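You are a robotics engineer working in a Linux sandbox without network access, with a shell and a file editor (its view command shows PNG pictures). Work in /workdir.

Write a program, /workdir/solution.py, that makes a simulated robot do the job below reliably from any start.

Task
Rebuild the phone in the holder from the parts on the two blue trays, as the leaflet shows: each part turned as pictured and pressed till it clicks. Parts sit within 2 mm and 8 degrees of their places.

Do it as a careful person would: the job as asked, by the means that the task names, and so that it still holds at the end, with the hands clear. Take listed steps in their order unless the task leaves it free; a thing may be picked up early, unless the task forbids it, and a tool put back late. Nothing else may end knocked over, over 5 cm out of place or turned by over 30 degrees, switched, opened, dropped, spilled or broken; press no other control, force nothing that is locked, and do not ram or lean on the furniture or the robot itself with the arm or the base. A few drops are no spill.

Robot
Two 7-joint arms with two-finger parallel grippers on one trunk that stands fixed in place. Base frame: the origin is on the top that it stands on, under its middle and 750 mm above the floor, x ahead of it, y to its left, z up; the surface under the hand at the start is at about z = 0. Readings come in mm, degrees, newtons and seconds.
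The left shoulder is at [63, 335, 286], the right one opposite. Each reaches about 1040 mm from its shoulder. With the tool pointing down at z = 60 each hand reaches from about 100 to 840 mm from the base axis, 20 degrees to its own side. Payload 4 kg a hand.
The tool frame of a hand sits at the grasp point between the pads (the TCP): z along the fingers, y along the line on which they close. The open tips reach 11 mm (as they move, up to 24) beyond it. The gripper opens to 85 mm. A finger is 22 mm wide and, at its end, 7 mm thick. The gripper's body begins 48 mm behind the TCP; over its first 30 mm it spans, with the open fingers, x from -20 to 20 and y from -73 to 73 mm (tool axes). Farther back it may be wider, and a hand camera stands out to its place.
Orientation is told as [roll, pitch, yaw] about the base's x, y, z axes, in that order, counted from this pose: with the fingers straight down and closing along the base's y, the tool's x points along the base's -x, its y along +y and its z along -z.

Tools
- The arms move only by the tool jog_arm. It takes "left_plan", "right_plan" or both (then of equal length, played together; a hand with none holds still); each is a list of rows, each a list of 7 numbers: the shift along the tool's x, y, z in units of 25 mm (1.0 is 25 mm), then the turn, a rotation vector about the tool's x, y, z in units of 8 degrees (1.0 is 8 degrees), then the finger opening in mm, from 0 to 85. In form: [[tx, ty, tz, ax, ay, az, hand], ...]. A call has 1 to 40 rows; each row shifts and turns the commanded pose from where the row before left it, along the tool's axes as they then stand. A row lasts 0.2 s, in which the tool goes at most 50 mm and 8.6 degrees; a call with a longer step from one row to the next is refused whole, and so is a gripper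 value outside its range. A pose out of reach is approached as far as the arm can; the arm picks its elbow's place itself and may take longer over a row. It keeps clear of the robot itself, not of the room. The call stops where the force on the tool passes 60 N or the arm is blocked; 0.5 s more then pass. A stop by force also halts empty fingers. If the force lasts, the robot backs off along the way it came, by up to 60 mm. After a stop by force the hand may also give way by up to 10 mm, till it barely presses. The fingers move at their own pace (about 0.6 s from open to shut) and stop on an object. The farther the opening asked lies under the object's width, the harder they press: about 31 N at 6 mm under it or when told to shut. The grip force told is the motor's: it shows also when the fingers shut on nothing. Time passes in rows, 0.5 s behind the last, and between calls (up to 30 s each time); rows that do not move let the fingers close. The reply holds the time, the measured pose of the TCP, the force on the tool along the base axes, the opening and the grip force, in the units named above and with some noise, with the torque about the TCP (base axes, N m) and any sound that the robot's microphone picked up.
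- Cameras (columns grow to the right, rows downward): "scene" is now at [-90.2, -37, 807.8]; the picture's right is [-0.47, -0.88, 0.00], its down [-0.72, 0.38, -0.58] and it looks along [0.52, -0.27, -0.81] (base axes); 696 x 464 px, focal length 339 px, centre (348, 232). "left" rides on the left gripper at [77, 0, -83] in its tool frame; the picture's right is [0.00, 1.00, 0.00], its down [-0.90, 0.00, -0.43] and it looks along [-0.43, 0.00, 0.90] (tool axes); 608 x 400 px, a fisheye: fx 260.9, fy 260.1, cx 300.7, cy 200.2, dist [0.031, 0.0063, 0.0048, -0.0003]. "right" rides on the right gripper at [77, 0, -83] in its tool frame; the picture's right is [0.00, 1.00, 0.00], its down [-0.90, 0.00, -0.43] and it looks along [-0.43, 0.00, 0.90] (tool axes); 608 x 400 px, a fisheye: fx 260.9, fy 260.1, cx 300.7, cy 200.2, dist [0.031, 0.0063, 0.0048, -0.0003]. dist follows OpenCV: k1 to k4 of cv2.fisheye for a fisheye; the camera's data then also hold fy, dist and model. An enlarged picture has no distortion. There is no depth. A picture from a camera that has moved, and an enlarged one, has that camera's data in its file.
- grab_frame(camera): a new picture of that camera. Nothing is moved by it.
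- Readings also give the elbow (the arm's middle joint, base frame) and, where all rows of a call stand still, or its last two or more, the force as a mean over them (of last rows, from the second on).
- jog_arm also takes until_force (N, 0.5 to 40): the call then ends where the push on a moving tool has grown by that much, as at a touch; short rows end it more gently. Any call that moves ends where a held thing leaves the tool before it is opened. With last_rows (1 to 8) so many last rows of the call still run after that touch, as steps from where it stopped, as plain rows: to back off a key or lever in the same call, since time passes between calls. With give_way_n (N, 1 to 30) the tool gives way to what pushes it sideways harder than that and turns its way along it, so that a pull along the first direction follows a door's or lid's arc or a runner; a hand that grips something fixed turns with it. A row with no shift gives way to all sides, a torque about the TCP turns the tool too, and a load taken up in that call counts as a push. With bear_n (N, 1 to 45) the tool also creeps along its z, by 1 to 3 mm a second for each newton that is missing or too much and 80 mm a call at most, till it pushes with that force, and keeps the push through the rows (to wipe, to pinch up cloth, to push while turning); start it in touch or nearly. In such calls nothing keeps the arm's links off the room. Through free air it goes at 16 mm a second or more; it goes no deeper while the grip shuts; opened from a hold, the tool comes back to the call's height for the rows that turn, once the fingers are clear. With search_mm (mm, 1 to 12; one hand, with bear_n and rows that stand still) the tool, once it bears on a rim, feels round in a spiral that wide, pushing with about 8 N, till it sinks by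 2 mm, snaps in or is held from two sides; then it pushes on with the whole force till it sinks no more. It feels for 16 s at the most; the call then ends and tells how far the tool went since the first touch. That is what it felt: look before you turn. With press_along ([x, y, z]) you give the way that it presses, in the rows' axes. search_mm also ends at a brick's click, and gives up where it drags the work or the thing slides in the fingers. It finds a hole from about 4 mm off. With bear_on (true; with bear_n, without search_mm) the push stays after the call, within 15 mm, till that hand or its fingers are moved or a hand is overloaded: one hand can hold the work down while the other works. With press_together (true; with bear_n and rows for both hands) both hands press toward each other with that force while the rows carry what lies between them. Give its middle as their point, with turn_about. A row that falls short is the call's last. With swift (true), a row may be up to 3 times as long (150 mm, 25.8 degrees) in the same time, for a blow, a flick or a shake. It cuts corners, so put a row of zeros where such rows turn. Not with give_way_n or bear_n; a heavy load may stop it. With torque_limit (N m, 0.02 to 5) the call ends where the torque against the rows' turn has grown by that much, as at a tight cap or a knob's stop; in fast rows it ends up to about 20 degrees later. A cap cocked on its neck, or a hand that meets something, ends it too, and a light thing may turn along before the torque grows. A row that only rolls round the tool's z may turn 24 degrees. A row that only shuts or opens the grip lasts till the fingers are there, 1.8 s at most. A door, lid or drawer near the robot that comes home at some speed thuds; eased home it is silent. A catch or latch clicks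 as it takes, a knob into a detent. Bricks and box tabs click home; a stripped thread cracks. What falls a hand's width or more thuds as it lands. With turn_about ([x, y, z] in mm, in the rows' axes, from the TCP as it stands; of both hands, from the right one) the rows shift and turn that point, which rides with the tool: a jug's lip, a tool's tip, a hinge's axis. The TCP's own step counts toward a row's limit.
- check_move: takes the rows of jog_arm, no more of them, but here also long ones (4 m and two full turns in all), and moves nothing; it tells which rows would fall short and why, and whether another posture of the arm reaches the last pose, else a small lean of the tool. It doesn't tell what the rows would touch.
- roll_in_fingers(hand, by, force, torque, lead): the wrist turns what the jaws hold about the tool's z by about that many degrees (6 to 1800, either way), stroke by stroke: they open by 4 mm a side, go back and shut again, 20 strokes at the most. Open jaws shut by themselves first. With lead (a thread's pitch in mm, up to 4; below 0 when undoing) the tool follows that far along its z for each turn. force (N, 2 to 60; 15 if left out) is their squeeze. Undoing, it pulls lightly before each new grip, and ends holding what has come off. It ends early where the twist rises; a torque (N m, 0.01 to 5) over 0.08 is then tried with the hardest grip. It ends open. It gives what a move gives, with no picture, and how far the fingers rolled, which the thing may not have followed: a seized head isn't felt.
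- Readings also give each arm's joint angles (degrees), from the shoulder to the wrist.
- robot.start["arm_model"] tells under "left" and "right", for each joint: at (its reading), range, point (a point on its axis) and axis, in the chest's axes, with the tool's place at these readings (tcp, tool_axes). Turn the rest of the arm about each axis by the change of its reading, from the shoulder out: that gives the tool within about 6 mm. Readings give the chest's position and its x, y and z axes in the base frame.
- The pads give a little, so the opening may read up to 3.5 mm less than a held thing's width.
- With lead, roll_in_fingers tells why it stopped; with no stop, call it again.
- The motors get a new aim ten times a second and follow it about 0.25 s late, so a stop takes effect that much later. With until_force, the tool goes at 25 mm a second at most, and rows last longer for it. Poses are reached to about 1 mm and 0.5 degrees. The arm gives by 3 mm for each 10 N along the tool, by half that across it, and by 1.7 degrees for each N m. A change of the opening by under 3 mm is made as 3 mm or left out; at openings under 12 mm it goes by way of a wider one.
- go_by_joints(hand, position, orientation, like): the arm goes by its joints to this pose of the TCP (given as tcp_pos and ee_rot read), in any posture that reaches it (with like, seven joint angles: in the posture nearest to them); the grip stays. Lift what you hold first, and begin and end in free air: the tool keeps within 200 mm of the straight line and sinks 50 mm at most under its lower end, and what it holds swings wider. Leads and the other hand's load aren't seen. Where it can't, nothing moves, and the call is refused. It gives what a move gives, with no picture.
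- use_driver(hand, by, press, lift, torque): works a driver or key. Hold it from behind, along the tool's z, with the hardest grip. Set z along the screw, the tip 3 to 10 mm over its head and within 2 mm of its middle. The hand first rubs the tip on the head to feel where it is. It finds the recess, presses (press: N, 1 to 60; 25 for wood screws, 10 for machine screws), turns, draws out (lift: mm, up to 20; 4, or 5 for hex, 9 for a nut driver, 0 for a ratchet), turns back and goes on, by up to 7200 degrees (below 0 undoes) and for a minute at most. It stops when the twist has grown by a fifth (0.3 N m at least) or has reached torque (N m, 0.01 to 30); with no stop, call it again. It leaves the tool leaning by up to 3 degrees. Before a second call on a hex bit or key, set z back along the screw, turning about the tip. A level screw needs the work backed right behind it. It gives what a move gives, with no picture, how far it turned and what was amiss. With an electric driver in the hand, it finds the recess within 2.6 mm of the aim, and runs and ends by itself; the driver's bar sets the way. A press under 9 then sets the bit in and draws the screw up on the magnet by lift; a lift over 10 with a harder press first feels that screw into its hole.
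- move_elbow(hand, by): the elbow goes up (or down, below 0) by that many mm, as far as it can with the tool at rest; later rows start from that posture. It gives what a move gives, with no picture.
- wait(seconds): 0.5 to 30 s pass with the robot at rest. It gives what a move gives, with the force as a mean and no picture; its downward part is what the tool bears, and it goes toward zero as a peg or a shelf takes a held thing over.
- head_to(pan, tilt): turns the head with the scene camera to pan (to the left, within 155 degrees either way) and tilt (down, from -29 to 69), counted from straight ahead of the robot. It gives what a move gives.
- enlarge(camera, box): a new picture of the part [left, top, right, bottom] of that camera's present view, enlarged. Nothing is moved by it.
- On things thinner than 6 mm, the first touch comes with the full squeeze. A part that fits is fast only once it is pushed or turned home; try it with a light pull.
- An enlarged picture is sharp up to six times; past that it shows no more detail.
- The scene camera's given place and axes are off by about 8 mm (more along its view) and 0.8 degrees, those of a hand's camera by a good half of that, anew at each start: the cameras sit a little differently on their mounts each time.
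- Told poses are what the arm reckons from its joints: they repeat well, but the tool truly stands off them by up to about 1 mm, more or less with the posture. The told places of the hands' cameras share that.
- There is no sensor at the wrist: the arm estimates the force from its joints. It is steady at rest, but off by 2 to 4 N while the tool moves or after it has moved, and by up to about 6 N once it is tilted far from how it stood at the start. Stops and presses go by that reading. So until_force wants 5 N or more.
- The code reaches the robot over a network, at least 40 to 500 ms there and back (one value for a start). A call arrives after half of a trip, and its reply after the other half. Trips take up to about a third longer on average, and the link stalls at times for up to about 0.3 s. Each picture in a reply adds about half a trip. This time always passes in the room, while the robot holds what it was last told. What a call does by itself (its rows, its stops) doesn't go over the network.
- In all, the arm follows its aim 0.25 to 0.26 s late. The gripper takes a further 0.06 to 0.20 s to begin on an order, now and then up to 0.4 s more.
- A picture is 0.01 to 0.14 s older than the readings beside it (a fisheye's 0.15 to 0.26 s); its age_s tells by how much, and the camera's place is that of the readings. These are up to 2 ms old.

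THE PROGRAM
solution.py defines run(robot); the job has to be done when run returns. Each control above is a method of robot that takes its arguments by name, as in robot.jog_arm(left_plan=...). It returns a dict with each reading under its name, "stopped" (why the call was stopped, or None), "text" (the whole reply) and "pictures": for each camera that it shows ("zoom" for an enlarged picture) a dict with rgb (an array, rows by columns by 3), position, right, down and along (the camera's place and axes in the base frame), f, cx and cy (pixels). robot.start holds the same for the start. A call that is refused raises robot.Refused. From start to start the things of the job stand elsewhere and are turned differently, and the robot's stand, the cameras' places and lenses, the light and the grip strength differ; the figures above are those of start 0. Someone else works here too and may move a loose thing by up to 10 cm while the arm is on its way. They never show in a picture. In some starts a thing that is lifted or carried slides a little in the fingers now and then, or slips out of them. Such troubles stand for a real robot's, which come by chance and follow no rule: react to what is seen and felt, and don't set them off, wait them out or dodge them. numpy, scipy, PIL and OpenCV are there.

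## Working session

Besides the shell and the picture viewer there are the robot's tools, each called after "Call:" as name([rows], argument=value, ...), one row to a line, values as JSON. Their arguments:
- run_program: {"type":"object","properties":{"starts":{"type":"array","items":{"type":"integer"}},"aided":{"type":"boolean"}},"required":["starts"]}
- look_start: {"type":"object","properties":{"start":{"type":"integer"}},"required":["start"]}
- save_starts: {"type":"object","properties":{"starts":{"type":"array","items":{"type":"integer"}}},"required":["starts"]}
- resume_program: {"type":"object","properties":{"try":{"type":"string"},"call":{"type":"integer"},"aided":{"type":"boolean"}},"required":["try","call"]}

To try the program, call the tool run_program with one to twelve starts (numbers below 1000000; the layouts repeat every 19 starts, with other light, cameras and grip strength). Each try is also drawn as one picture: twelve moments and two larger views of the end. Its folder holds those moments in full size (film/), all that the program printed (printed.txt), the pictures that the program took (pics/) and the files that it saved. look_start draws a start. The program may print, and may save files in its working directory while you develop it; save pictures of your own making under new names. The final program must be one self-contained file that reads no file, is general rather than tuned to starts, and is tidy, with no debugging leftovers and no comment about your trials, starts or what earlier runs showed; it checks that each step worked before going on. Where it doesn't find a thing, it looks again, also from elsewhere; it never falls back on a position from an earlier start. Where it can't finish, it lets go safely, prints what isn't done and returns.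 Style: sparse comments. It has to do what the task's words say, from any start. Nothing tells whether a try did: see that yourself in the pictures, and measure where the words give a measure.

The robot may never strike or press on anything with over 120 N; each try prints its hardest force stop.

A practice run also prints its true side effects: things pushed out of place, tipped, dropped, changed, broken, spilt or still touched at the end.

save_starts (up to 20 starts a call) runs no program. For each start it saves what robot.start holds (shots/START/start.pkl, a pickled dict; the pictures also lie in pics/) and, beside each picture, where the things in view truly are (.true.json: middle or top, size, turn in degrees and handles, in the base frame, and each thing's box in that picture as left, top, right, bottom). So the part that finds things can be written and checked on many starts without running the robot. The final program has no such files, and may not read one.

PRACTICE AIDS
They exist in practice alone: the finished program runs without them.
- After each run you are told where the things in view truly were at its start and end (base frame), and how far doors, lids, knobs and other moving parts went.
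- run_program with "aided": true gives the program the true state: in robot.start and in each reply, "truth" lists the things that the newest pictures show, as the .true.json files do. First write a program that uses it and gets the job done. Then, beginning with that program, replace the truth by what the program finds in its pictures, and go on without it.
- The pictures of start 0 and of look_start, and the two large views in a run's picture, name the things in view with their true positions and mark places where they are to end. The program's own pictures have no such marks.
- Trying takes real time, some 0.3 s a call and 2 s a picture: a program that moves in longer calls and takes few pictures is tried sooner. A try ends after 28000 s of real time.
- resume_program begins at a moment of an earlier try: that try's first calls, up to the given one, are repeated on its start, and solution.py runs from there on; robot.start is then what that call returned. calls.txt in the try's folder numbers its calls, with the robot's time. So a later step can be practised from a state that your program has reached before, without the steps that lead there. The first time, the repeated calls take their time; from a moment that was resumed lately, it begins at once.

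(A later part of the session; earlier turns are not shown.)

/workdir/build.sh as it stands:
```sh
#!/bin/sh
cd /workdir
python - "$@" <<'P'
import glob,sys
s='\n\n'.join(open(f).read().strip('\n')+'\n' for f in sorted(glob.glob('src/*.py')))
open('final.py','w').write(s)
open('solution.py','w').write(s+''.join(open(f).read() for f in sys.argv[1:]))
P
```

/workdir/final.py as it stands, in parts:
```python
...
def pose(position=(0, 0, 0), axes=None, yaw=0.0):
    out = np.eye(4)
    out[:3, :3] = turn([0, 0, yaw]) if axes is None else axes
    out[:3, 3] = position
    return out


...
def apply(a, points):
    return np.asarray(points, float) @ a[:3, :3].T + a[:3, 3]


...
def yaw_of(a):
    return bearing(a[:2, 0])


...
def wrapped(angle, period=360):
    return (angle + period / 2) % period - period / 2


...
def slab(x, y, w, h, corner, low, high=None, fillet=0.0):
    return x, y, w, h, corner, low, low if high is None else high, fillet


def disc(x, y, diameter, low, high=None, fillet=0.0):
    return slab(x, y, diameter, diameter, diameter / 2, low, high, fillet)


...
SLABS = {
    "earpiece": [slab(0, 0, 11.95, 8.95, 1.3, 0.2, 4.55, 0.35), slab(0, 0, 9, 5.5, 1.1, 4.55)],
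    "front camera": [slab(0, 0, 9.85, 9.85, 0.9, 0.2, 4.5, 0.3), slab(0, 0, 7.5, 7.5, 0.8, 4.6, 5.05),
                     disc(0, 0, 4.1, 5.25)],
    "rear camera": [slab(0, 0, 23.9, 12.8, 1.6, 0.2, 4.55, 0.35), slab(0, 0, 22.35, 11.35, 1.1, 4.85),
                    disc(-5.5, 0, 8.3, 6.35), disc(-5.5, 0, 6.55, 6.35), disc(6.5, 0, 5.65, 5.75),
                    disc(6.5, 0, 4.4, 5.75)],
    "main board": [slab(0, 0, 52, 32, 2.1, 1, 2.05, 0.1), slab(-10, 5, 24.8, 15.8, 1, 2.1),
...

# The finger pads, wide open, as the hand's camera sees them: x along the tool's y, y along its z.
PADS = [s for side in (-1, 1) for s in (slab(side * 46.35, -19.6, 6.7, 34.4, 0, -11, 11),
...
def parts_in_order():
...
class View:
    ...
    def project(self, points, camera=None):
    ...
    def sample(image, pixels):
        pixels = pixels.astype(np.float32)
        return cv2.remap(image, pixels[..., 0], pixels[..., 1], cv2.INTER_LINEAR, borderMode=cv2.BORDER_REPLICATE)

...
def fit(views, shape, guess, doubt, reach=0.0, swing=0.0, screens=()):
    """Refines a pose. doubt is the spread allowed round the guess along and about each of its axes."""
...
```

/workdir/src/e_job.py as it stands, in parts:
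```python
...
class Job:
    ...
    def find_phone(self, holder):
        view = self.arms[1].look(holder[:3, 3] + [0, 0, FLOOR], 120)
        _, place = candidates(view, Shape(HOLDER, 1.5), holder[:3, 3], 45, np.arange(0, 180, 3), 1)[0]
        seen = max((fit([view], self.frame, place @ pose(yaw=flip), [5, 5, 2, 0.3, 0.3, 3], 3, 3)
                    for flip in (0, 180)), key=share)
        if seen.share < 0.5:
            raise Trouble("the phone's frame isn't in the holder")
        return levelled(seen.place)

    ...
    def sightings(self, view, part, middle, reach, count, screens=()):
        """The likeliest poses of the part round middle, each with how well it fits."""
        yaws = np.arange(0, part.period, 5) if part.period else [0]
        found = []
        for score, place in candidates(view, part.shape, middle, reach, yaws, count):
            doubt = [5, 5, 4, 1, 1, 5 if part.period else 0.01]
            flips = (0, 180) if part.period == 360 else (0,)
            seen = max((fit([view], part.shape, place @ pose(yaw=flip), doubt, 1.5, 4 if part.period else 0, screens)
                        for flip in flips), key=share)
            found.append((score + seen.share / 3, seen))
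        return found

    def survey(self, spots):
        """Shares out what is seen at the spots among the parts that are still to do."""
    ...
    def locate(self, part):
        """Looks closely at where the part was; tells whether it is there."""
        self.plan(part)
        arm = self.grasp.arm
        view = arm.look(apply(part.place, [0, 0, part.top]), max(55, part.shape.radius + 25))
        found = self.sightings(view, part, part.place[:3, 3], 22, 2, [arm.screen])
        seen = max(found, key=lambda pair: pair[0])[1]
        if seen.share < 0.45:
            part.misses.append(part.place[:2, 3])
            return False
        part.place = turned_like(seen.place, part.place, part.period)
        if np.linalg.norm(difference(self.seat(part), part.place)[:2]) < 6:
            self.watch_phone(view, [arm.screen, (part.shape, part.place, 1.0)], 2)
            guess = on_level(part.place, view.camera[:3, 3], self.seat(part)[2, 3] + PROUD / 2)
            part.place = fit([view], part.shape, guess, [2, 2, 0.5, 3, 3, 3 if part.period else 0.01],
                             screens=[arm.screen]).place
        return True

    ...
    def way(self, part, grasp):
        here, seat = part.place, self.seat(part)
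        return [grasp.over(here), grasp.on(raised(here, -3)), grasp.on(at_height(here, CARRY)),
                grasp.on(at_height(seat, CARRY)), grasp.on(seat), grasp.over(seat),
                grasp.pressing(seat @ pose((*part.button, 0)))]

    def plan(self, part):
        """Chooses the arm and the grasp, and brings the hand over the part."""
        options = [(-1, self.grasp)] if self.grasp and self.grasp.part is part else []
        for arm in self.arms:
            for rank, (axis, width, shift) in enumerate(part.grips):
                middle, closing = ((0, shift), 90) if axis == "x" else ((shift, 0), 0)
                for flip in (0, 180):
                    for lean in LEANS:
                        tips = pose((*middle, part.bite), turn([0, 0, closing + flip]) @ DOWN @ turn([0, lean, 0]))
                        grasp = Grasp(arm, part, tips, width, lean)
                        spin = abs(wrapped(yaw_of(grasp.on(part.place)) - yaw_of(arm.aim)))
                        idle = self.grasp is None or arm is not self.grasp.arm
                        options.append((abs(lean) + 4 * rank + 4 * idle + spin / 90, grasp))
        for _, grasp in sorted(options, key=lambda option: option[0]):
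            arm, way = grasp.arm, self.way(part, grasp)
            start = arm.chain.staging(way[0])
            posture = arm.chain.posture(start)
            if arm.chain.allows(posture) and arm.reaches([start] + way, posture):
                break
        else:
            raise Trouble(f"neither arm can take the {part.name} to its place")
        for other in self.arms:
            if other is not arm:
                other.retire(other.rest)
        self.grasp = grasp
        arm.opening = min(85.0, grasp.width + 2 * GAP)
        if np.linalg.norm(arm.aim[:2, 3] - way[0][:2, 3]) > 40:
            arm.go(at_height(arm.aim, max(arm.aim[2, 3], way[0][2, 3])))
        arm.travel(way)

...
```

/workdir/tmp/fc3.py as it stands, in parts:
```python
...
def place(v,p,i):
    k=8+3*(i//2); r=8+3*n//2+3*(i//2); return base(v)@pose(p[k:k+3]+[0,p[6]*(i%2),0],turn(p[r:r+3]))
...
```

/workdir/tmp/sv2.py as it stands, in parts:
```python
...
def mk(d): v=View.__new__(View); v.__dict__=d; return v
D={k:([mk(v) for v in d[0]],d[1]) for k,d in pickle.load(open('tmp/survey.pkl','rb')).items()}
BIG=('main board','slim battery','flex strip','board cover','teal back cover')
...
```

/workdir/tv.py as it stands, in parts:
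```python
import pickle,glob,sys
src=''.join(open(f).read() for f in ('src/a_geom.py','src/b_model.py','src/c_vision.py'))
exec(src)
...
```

View /workdir/tmp/a.png

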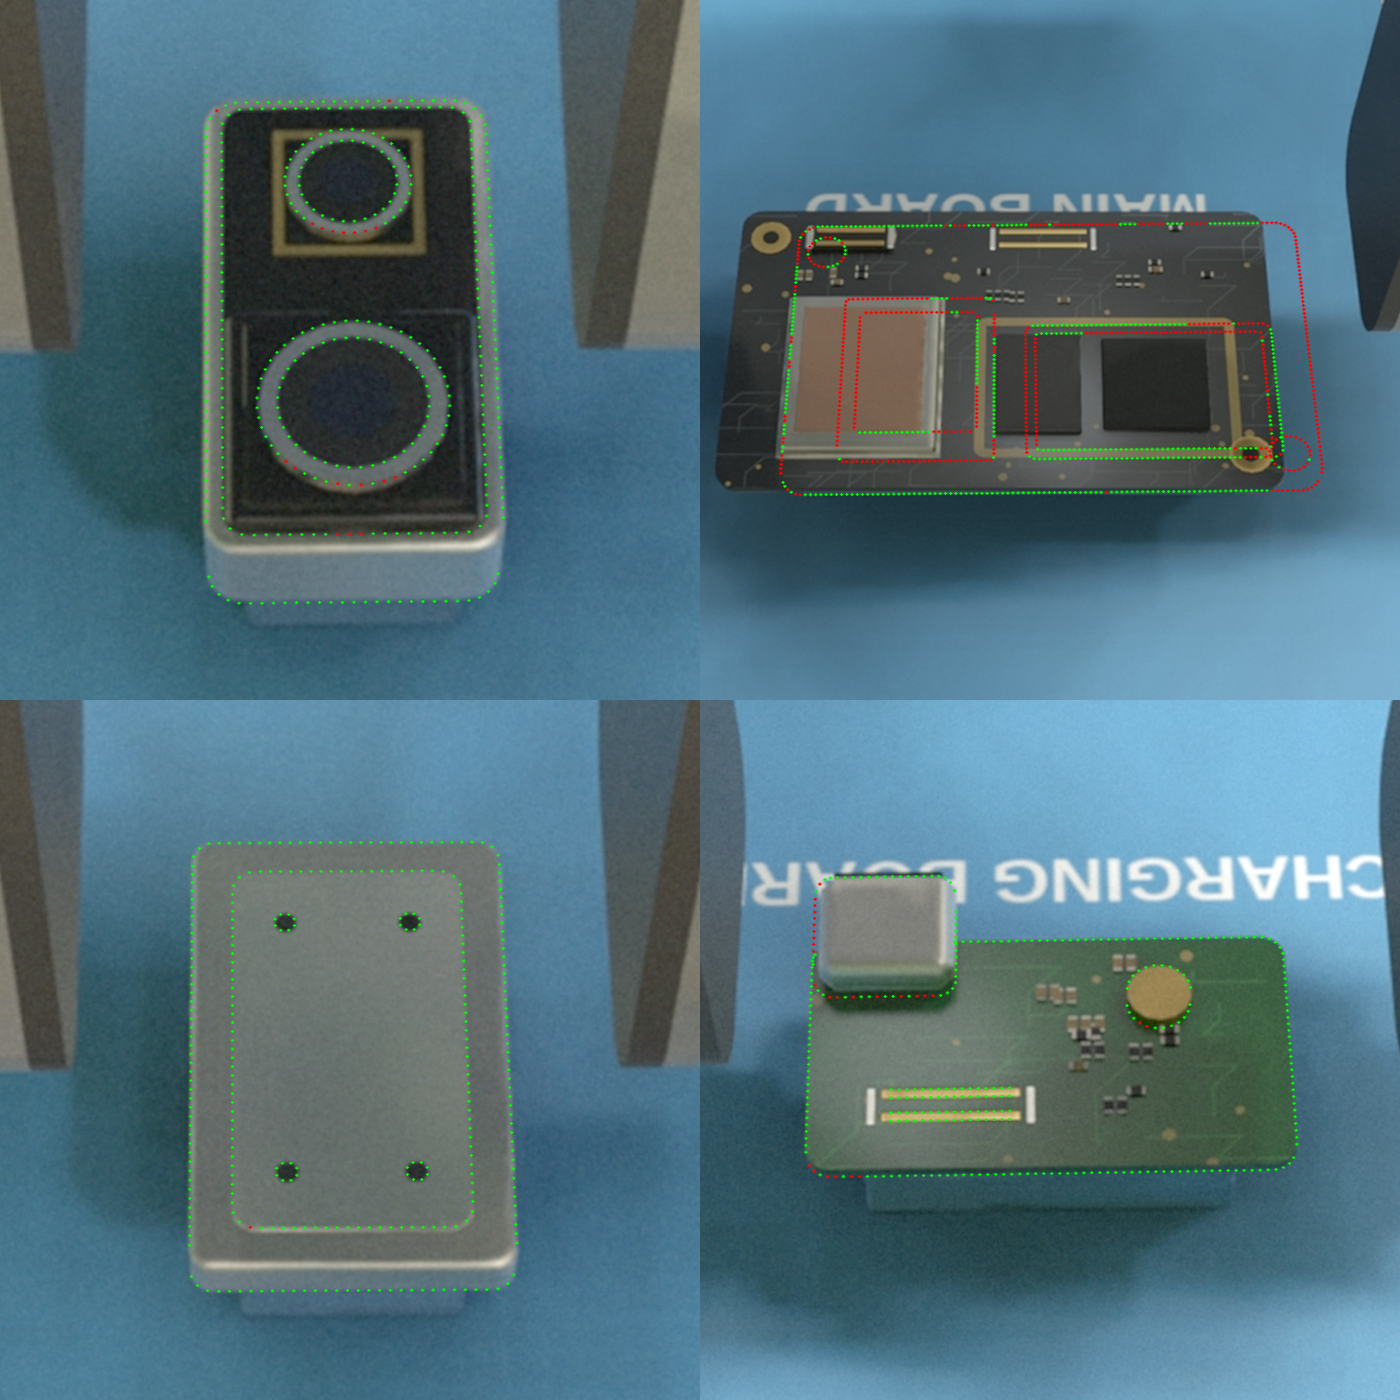

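```bash
cd /workdir; python - <<'E'
s=open('src/b_model.py').read()
s=s.replace("disc(6.5, 0, 4.4, 5.75)],","disc(6.5, 0, 4.4, 5.75), slab(6.5, 0, 7, 7, 0, 4.95)],")
s=s.replace("# The finger pads",'''# A spot (x, y, z, radius) that is redder than its counterpart, on each part that has a wrong way round.
MARKS = {"rear camera": (6.5, 0, 5, 3.5), "main board": (13, 4, 4.2, 5), "charging board": (10.4, -7.95, 5.1, 3),
         "loudspeaker": (0, 6.2, 5.15, 1), "slim battery": (0, 23.15, 5.1, 1), "teal back cover": (-12, 51, 6.35, 4)}
# The finger pads''')
open('src/b_model.py','w').write(s)
s=open('src/c_vision.py').read()
s=s.replace('''    def plan(self''','''    def redness(self, place, x, y, z, radius):
        dx, dy = np.meshgrid(*[np.linspace(-radius, radius, 9)] * 2)
        pixels = self.project(apply(place, np.dstack([x + dx, y + dy, z + 0 * dx])))
        colour = self.sample(self.rgb, pixels).mean((0, 1)) + 5
        return colour[0] / colour.sum()

    def plan(self''')
open('src/c_vision.py','w').write(s)
s=open('src/e_job.py').read()
a=s.index("            doubt = [5, 5, 4, 1, 1"); b=s.index("            found.append((score")
s=s[:a]+'''            doubt = [5, 5, 1.5, 0.5, 0.5, 5 if part.period else 0.01]
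            ways = [fit([view], part.shape, place @ pose(yaw=flip), doubt, 2.5, 4 if part.period else 0, screens)
                    for flip in ((0, 180) if part.name in MARKS else (0,))]
            seen = max(ways, key=lambda way: way.share + (
                6 * view.redness(way.place, *MARKS[part.name]) if part.name in MARKS else 0))
'''+s[b:]
s=s.replace('''        arm = self.grasp.arm
        if arm.opening > 0''','''        if self.grasp is None:
            return
        arm = self.grasp.arm
        if arm.opening > 0''').replace("if seen.share < 0.45:\n            part.misses","if seen.share < 0.5:\n            part.misses")
open('src/e_job.py','w').write(s)
E
./build.sh dev.py
cat > tmp/sv3.py <<'E'
__name__='x'
exec(open('tmp/sv2.py').read()); exec(open('final.py').read())
class A:
    def __init__(s,v): s.v=v
    def look(s,*a): return s.v
for k,(V,T) in D.items():
    j=Job.__new__(Job); j.todo=parts_in_order(); j.phone=pose(yaw=-90)
    V=[mk(v.__dict__) for v in V]
    j.survey([(A(v),np.r_[np.mean([T[m]['centre'][:2] for m in SLABS if (m in BIG)==b],0),13]) for v,b in ((V[0],False),(V[-1],True))])
    print(k,[(round(np.linalg.norm(p.place[:2,3]-T[p.name]['centre'][:2])),round(wrapped(yaw_of(p.place)-T[p.name]['yaw']))) for p in j.todo])
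    print('   ',[round(V[-(p.name in BIG)].redness(p.place,*MARKS[p.name])-V[-(p.name in BIG)].redness(p.place@pose(yaw=180),*MARKS[p.name]),3).item() for p in j.todo if p.name in MARKS])
E
time python tmp/sv3.py
```

```text
11 [(1, 2), (2, -1), (2, 1), (2, 0), (2, 0), (3, 0), (3, -1), (2, 0), (3, 0), (2, 1), (2, 0), (1, 0), (1, 0), (1, 0)]
    [0.024, 0.066, 0.138, 0.268, 0.092, 0.189]
0 [(1, -1), (1, 0), (0, -1), (1, 0), (0, 0), (2, 0), (1, -1), (1, 0), (2, 0), (2, 0), (1, 0), (0, 0), (1, 0), (2, 0)]
    [0.034, 0.077, 0.144, 0.267, 0.113, 0.152]
1 [(1, 0), (1, -1), (1, 0), (2, 0), (1, -1), (2, -2), (1, -1), (1, -2), (1, 0), (2, 0), (1, 0), (0, -1), (2, 0), (1, 0)]
    [0.032, 0.077, 0.129, 0.271, 0.124, 0.206]
18 [(1, 0), (1, 0), (0, -1), (2, -1), (0, -3), (1, -2), (0, -1), (1, -2), (2, 0), (2, 0), (2, -1), (1, -1), (2, -1), (1, -1)]
    [0.031, 0.074, 0.153, 0.273, 0.06, 0.177]
24 [(3, -1), (2, -1), (2, 1), (2, 0), (2, 0), (4, -1), (2, -1), (2, -1), (3, 0), (3, 0), (1, -1), (2, -1), (2, 0), (2, 0)]
    [0.033, 0.074, 0.134, 0.276, 0.073, 0.172]
29 [(1, 1), (1, 0), (1, 1), (0, 0), (1, 0), (2, -2), (1, 0), (1, -2), (3, 0), (1, 0), (1, 0), (1, 0), (1, 0), (1, 0)]
    [0.029, 0.077, 0.129, 0.279, 0.116, 0.193]
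real	2m59.813s
user	2m59.645s
sys	0m1.505s
```

```bash
cd /workdir && ls && cat build.sh && cat src/a_geom.py src/b_model.py
```

```text
ba.py
base.py
build.sh
dev.py
exp.py
exp0.py
final.py
fr.py
kin.py
lg.py
mb.py
mont.py
pics
runs
sh.py
shots
solution.py
src
start0
tl.py
tmp
tv.py
vis.py
#!/bin/sh
cd /workdir
python - "$@" <<'P'
import glob,sys
s='\n\n'.join(open(f).read().strip('\n')+'\n' for f in sorted(glob.glob('src/*.py')))
open('final.py','w').write(s)
open('solution.py','w').write(s+''.join(open(f).read() for f in sys.argv[1:]))
P
"""Rebuilds the phone in the holder from the parts on the two blue trays, in the leaflet's order."""
from dataclasses import dataclass

import cv2
import numpy as np
from scipy.spatial.distance import cdist
from scipy.spatial.transform import Rotation


# Poses are 4 x 4 matrices, in millimetres and degrees.

def turn(vector):
    return cv2.Rodrigues(np.radians(np.asarray(vector, float)))[0]


def turn_of(matrix):
    return Rotation.from_matrix(matrix[:3, :3]).as_rotvec(degrees=True)


def pose(position=(0, 0, 0), axes=None, yaw=0.0):
    out = np.eye(4)
    out[:3, :3] = turn([0, 0, yaw]) if axes is None else axes
    out[:3, 3] = position
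    return out


def inverse(a):
    return pose(-a[:3, :3].T @ a[:3, 3], a[:3, :3].T)


def apply(a, points):
    return np.asarray(points, float) @ a[:3, :3].T + a[:3, 3]


def nudged(a, step):
    """The pose shifted along and turned about its own axes."""
    return a @ pose(step[:3], turn(step[3:]))


def difference(a, b):
    d = inverse(a) @ b
    return np.r_[d[:3, 3], turn_of(d)]


def raised(a, height):
    return pose((0, 0, height)) @ a


def at_height(a, z):
    return raised(a, z - a[2, 3])


def bearing(vector):
    return float(np.degrees(np.arctan2(vector[1], vector[0])))


def yaw_of(a):
    return bearing(a[:2, 0])


def levelled(a, z=None):
    return pose((a[0, 3], a[1, 3], a[2, 3] if z is None else z), yaw=yaw_of(a))


def tilt_of(a):
    return float(np.degrees(np.arccos(np.clip(abs(a[2, 2]), 0, 1))))


def wrapped(angle, period=360):
    return (angle + period / 2) % period - period / 2


def square_up(axes):
    u, _, v = np.linalg.svd(np.asarray(axes, float))
    return u @ v


# The things, each as slabs of one colour: x to the phone's right, y to its top, z up from the foot.

def slab(x, y, w, h, corner, low, high=None, fillet=0.0):
    return x, y, w, h, corner, low, low if high is None else high, fillet


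def disc(x, y, diameter, low, high=None, fillet=0.0):
    return slab(x, y, diameter, diameter, diameter / 2, low, high, fillet)


def rib(x0, y0, x1, y1):
    return slab((x0 + x1) / 2, (y0 + y1) / 2, x1 - x0 or 1.2, y1 - y0 or 1.2, 0, FLOOR, RIM, 0.9)


FLOOR, RIM = 17.6, 19.6
FAINT = 0.08
EDGE_NOISE = 0.25
HOLDER = [
    slab(0, 0, 81.5, 166, 0.8, 11.8), slab(0, 0, 59, 127, 10.5, RIM),
    *[slab(0, y, 43.5, 15, 1, 12, 18, 0.55) for y in (-72.2, 72.2)],
    *[disc(x, y, 6.15, 20.25) for x in (-12, 12) for y in (-73, 73)]]
RIBS = [
    rib(-24.5, 60.5, -2.5, 60.5), rib(1.5, 58.4, 11.5, 58.4), rib(15.5, 58.9, 23.5, 58.9),
    rib(1.5, 47.6, 11.5, 47.6), rib(15.5, 47.1, 23.5, 47.1),
    rib(-26.45, 47.5, -26.45, 58.5), rib(-0.5, 47.5, -0.5, 58.5), rib(13.5, 49, 13.5, 57), rib(25.45, 49, 25.45, 57),
    rib(-25, 45.45, 25, 45.45), rib(-26.95, 13.5, -26.95, 43.5), rib(26.95, 13.5, 26.95, 43.5),
    rib(-26.5, 11.45, 25.5, 11.45), rib(-14.45, -38.5, -14.45, 9.5), rib(-26.5, -16.55, -16.5, -16.55),
    rib(-26, -24.6, -17, -24.6), rib(-26, -37.5, -17, -37.5), rib(27.4, -38.5, 27.4, 9.5),
    rib(-24.5, -40.55, 25.5, -40.55), rib(-26.45, -57.5, -26.45, -42.5), rib(6, -57.5, 6, -42.5),
    rib(26.45, -57.5, 26.45, -42.5), rib(-24.5, -59.5, 4, -59.5), rib(8, -59.5, 24.5, -59.5)]
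SLABS = {
    "earpiece": [slab(0, 0, 11.95, 8.95, 1.3, 0.2, 4.55, 0.35), slab(0, 0, 9, 5.5, 1.1, 4.55)],
    "front camera": [slab(0, 0, 9.85, 9.85, 0.9, 0.2, 4.5, 0.3), slab(0, 0, 7.5, 7.5, 0.8, 4.6, 5.05),
                     disc(0, 0, 4.1, 5.25)],
    "rear camera": [slab(0, 0, 23.9, 12.8, 1.6, 0.2, 4.55, 0.35), slab(0, 0, 22.35, 11.35, 1.1, 4.85),
                    disc(-5.5, 0, 8.3, 6.35), disc(-5.5, 0, 6.55, 6.35), disc(6.5, 0, 5.65, 5.75),
                    disc(6.5, 0, 4.4, 5.75), slab(6.5, 0, 7, 7, 0, 4.95)],
    "main board": [slab(0, 0, 52, 32, 2.1, 1, 2.05, 0.1), slab(-10, 5, 24.8, 15.8, 1, 2.1),
                   slab(-10, 5, 22.85, 13.8, 0.4, 2.1), slab(13, 4, 14.9, 18, 0.5, 2.1, 4.1, 0.3),
                   slab(13, 4, 11.7, 14.1, 0, 4.2), disc(-23, 12.5, 3.9, 2.1), disc(23, -12.5, 3.9, 2.1)],
    "shield can": [slab(0, 0, 23.9, 14.9, 1.05, 0.1, 2.35, 0.3), slab(0, 0, 20, 11, 1.1, 2.45),
                   *[disc(x, y, 1, 2.45) for x in (-7, 7) for y in (-3, 3)]],
    "charging board": [slab(0, 0, 30.4, 16.95, 1.55, 1, 2, 0.15), slab(10.4, -7.95, 9, 8, 1.2, 2.4, 5.1, 1.3),
                       disc(-7, -3.5, 4.05, 2, 3.1), slab(6.25, 4.85, 8.5, 0.6, 0, 2.05),
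                       slab(6.25, 3.15, 8.5, 0.6, 0, 2.05)],
    "loudspeaker": [slab(0, 0, 18.4, 17, 2.1, 0.1, 5, 0.55), slab(0, -2, 13.9, 9.4, 1.1, 5.2),
                    slab(0, 6.2, 12, 2.5, 0, 5.15)],
    "vibration motor": [disc(0, 0, 10.95, 0.1, 3.95, 0.85), disc(0, 0, 8.5, 4.15)],
    "sim reader": [slab(0, 0, 11.9, 25.9, 0.8, 0.1, 2.5, 0.2), slab(0, 0, 11.25, 25.3, 0.7, 3.35),
                   *[slab(0, y, 7.1, 7.6, 0, 3.5) for y in (-6.3, 6.3)]],
    "slim battery": [slab(0, 0, 38.9, 49.5, 1.3, 0, 5.1, 0.5), slab(0, 23.15, 39, 3.1, 0, 5.1),
                     slab(14.1, -11.2, 9, 12, 0, 5.1), slab(-12, -17.6, 8, 8, 0, 5.1)],
    "flex strip": [slab(0, 0, 12.1, 57.5, 0, 3.4), *[slab(0, y, 12.1, 5, 0, 3.45) for y in (-31.25, 31.25)]],
    "port bracket": [slab(0, 0, 29.9, 10.85, 1.6, 4, 5, 0.2), *[slab(x, 0, 6, 3, 0, 5.05) for x in (-7, 7)]],
    "board cover": [slab(0, 0, 51.1, 31.05, 1.7, 4, 5, 0.3), *[slab(x, 0, 16, 22, 0, 5.15) for x in (-12, 12)],
                    *[slab(x, 0, 10.1, 3.1, 0, 5.15) for x in (-12, 12)]],
    "teal back cover": [slab(0, 0, 60.1, 127.8, 10.5, 0, 5.9, 2.65), slab(-12, 51, 24.6, 12.9, 5, 6.35),
                        disc(5.4, 51.1, 3.85, 6.3)],
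}

# A spot (x, y, z, radius) that is redder than its counterpart, on each part that has a wrong way round.
MARKS = {"rear camera": (6.5, 0, 5, 3.5), "main board": (13, 4, 4.2, 5), "charging board": (10.4, -7.95, 5.1, 3),
         "loudspeaker": (0, 6.2, 5.15, 1), "slim battery": (0, 23.15, 5.1, 1), "teal back cover": (-12, 51, 6.35, 4)}
# The finger pads, wide open, as the hand's camera sees them: x along the tool's y, y along its z.
PADS = [s for side in (-1, 1) for s in (slab(side * 46.35, -19.6, 6.7, 34.4, 0, -11, 11),
                                        slab(side * 47.15, -19.6, 5.1, 34.4, 0, 11.01))]
FOOT, PEDESTAL, PROUD = 13.0, 7.6, 1.0


def fingers(opening):
    return [s for side in (-1, 1) for s in (slab(0, side * (opening / 2 + 3.6), 22, 7.2, 0, 2, 37.5),
                                            slab(0, side * (opening / 2 + 12), 13, 14, 0, 6, 60),
                                            slab(0, side * (opening / 2 + 12), 30, 22, 0, 34, 70))]


@dataclass
class Part:
    name: str
    seat: tuple     # the middle of its foot in the phone
    period: int     # the turn after which it looks the same; 0 if round
    grips: tuple    # each: the axis along which the fingers close, the width there, the shift across
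    bite: float     # the height of the fingertips over its foot
    button: tuple = (0, 0)

    def __post_init__(self):
        self.shape = Shape(SLABS[self.name], 0.5)
        self.top = float(self.shape.high.max())
        self.place = None
        self.misses = []


def parts_in_order():
    return [
        Part("earpiece", (6.5, 53, FLOOR), 180, (("y", 9, 0),), 1.1),
        Part("front camera", (19.5, 53, FLOOR), 90, (("y", 10, 4.5),), 1.3),
        Part("rear camera", (-13.5, 53, FLOOR), 360, (("y", 13, 0),), 1.5),
        Part("main board", (0, 28.5, FLOOR), 360, (("x", 52, 0),), -0.8, (-2, 0)),
        Part("shield can", (-10, 33.5, RIM), 180, (("x", 24, 0), ("y", 15, 0)), -1.1),
        Part("charging board", (-10.35, -50, FLOOR), 360, (("x", 30.5, 0),), -0.8, (-2, 0)),
        Part("loudspeaker", (16.15, -50, FLOOR), 360, (("y", 17, 1.5),), 1.5),
        Part("vibration motor", (-21.5, -31, FLOOR), 0, (("x", 11, 0),), 1.0),
        Part("sim reader", (-21.5, -2.5, FLOOR), 180, (("x", 12, 0),), 0.3),
        Part("slim battery", (6.5, -14.5, FLOOR), 360, (("x", 39, 3),), 2.0),
        Part("flex strip", (-4, -15, RIM), 180, (("x", 12, 0), ("y", 67.5, 0)), 0.3),
        Part("port bracket", (-10.35, -48, RIM), 180, (("x", 30, 0),), 1.7),
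        Part("board cover", (0, 28.5, RIM), 180, (("x", 51, 0), ("y", 31, 0)), 1.7),
        Part("teal back cover", (0, 0, RIM), 360, (("x", 60, 0),), 0.5)]
```

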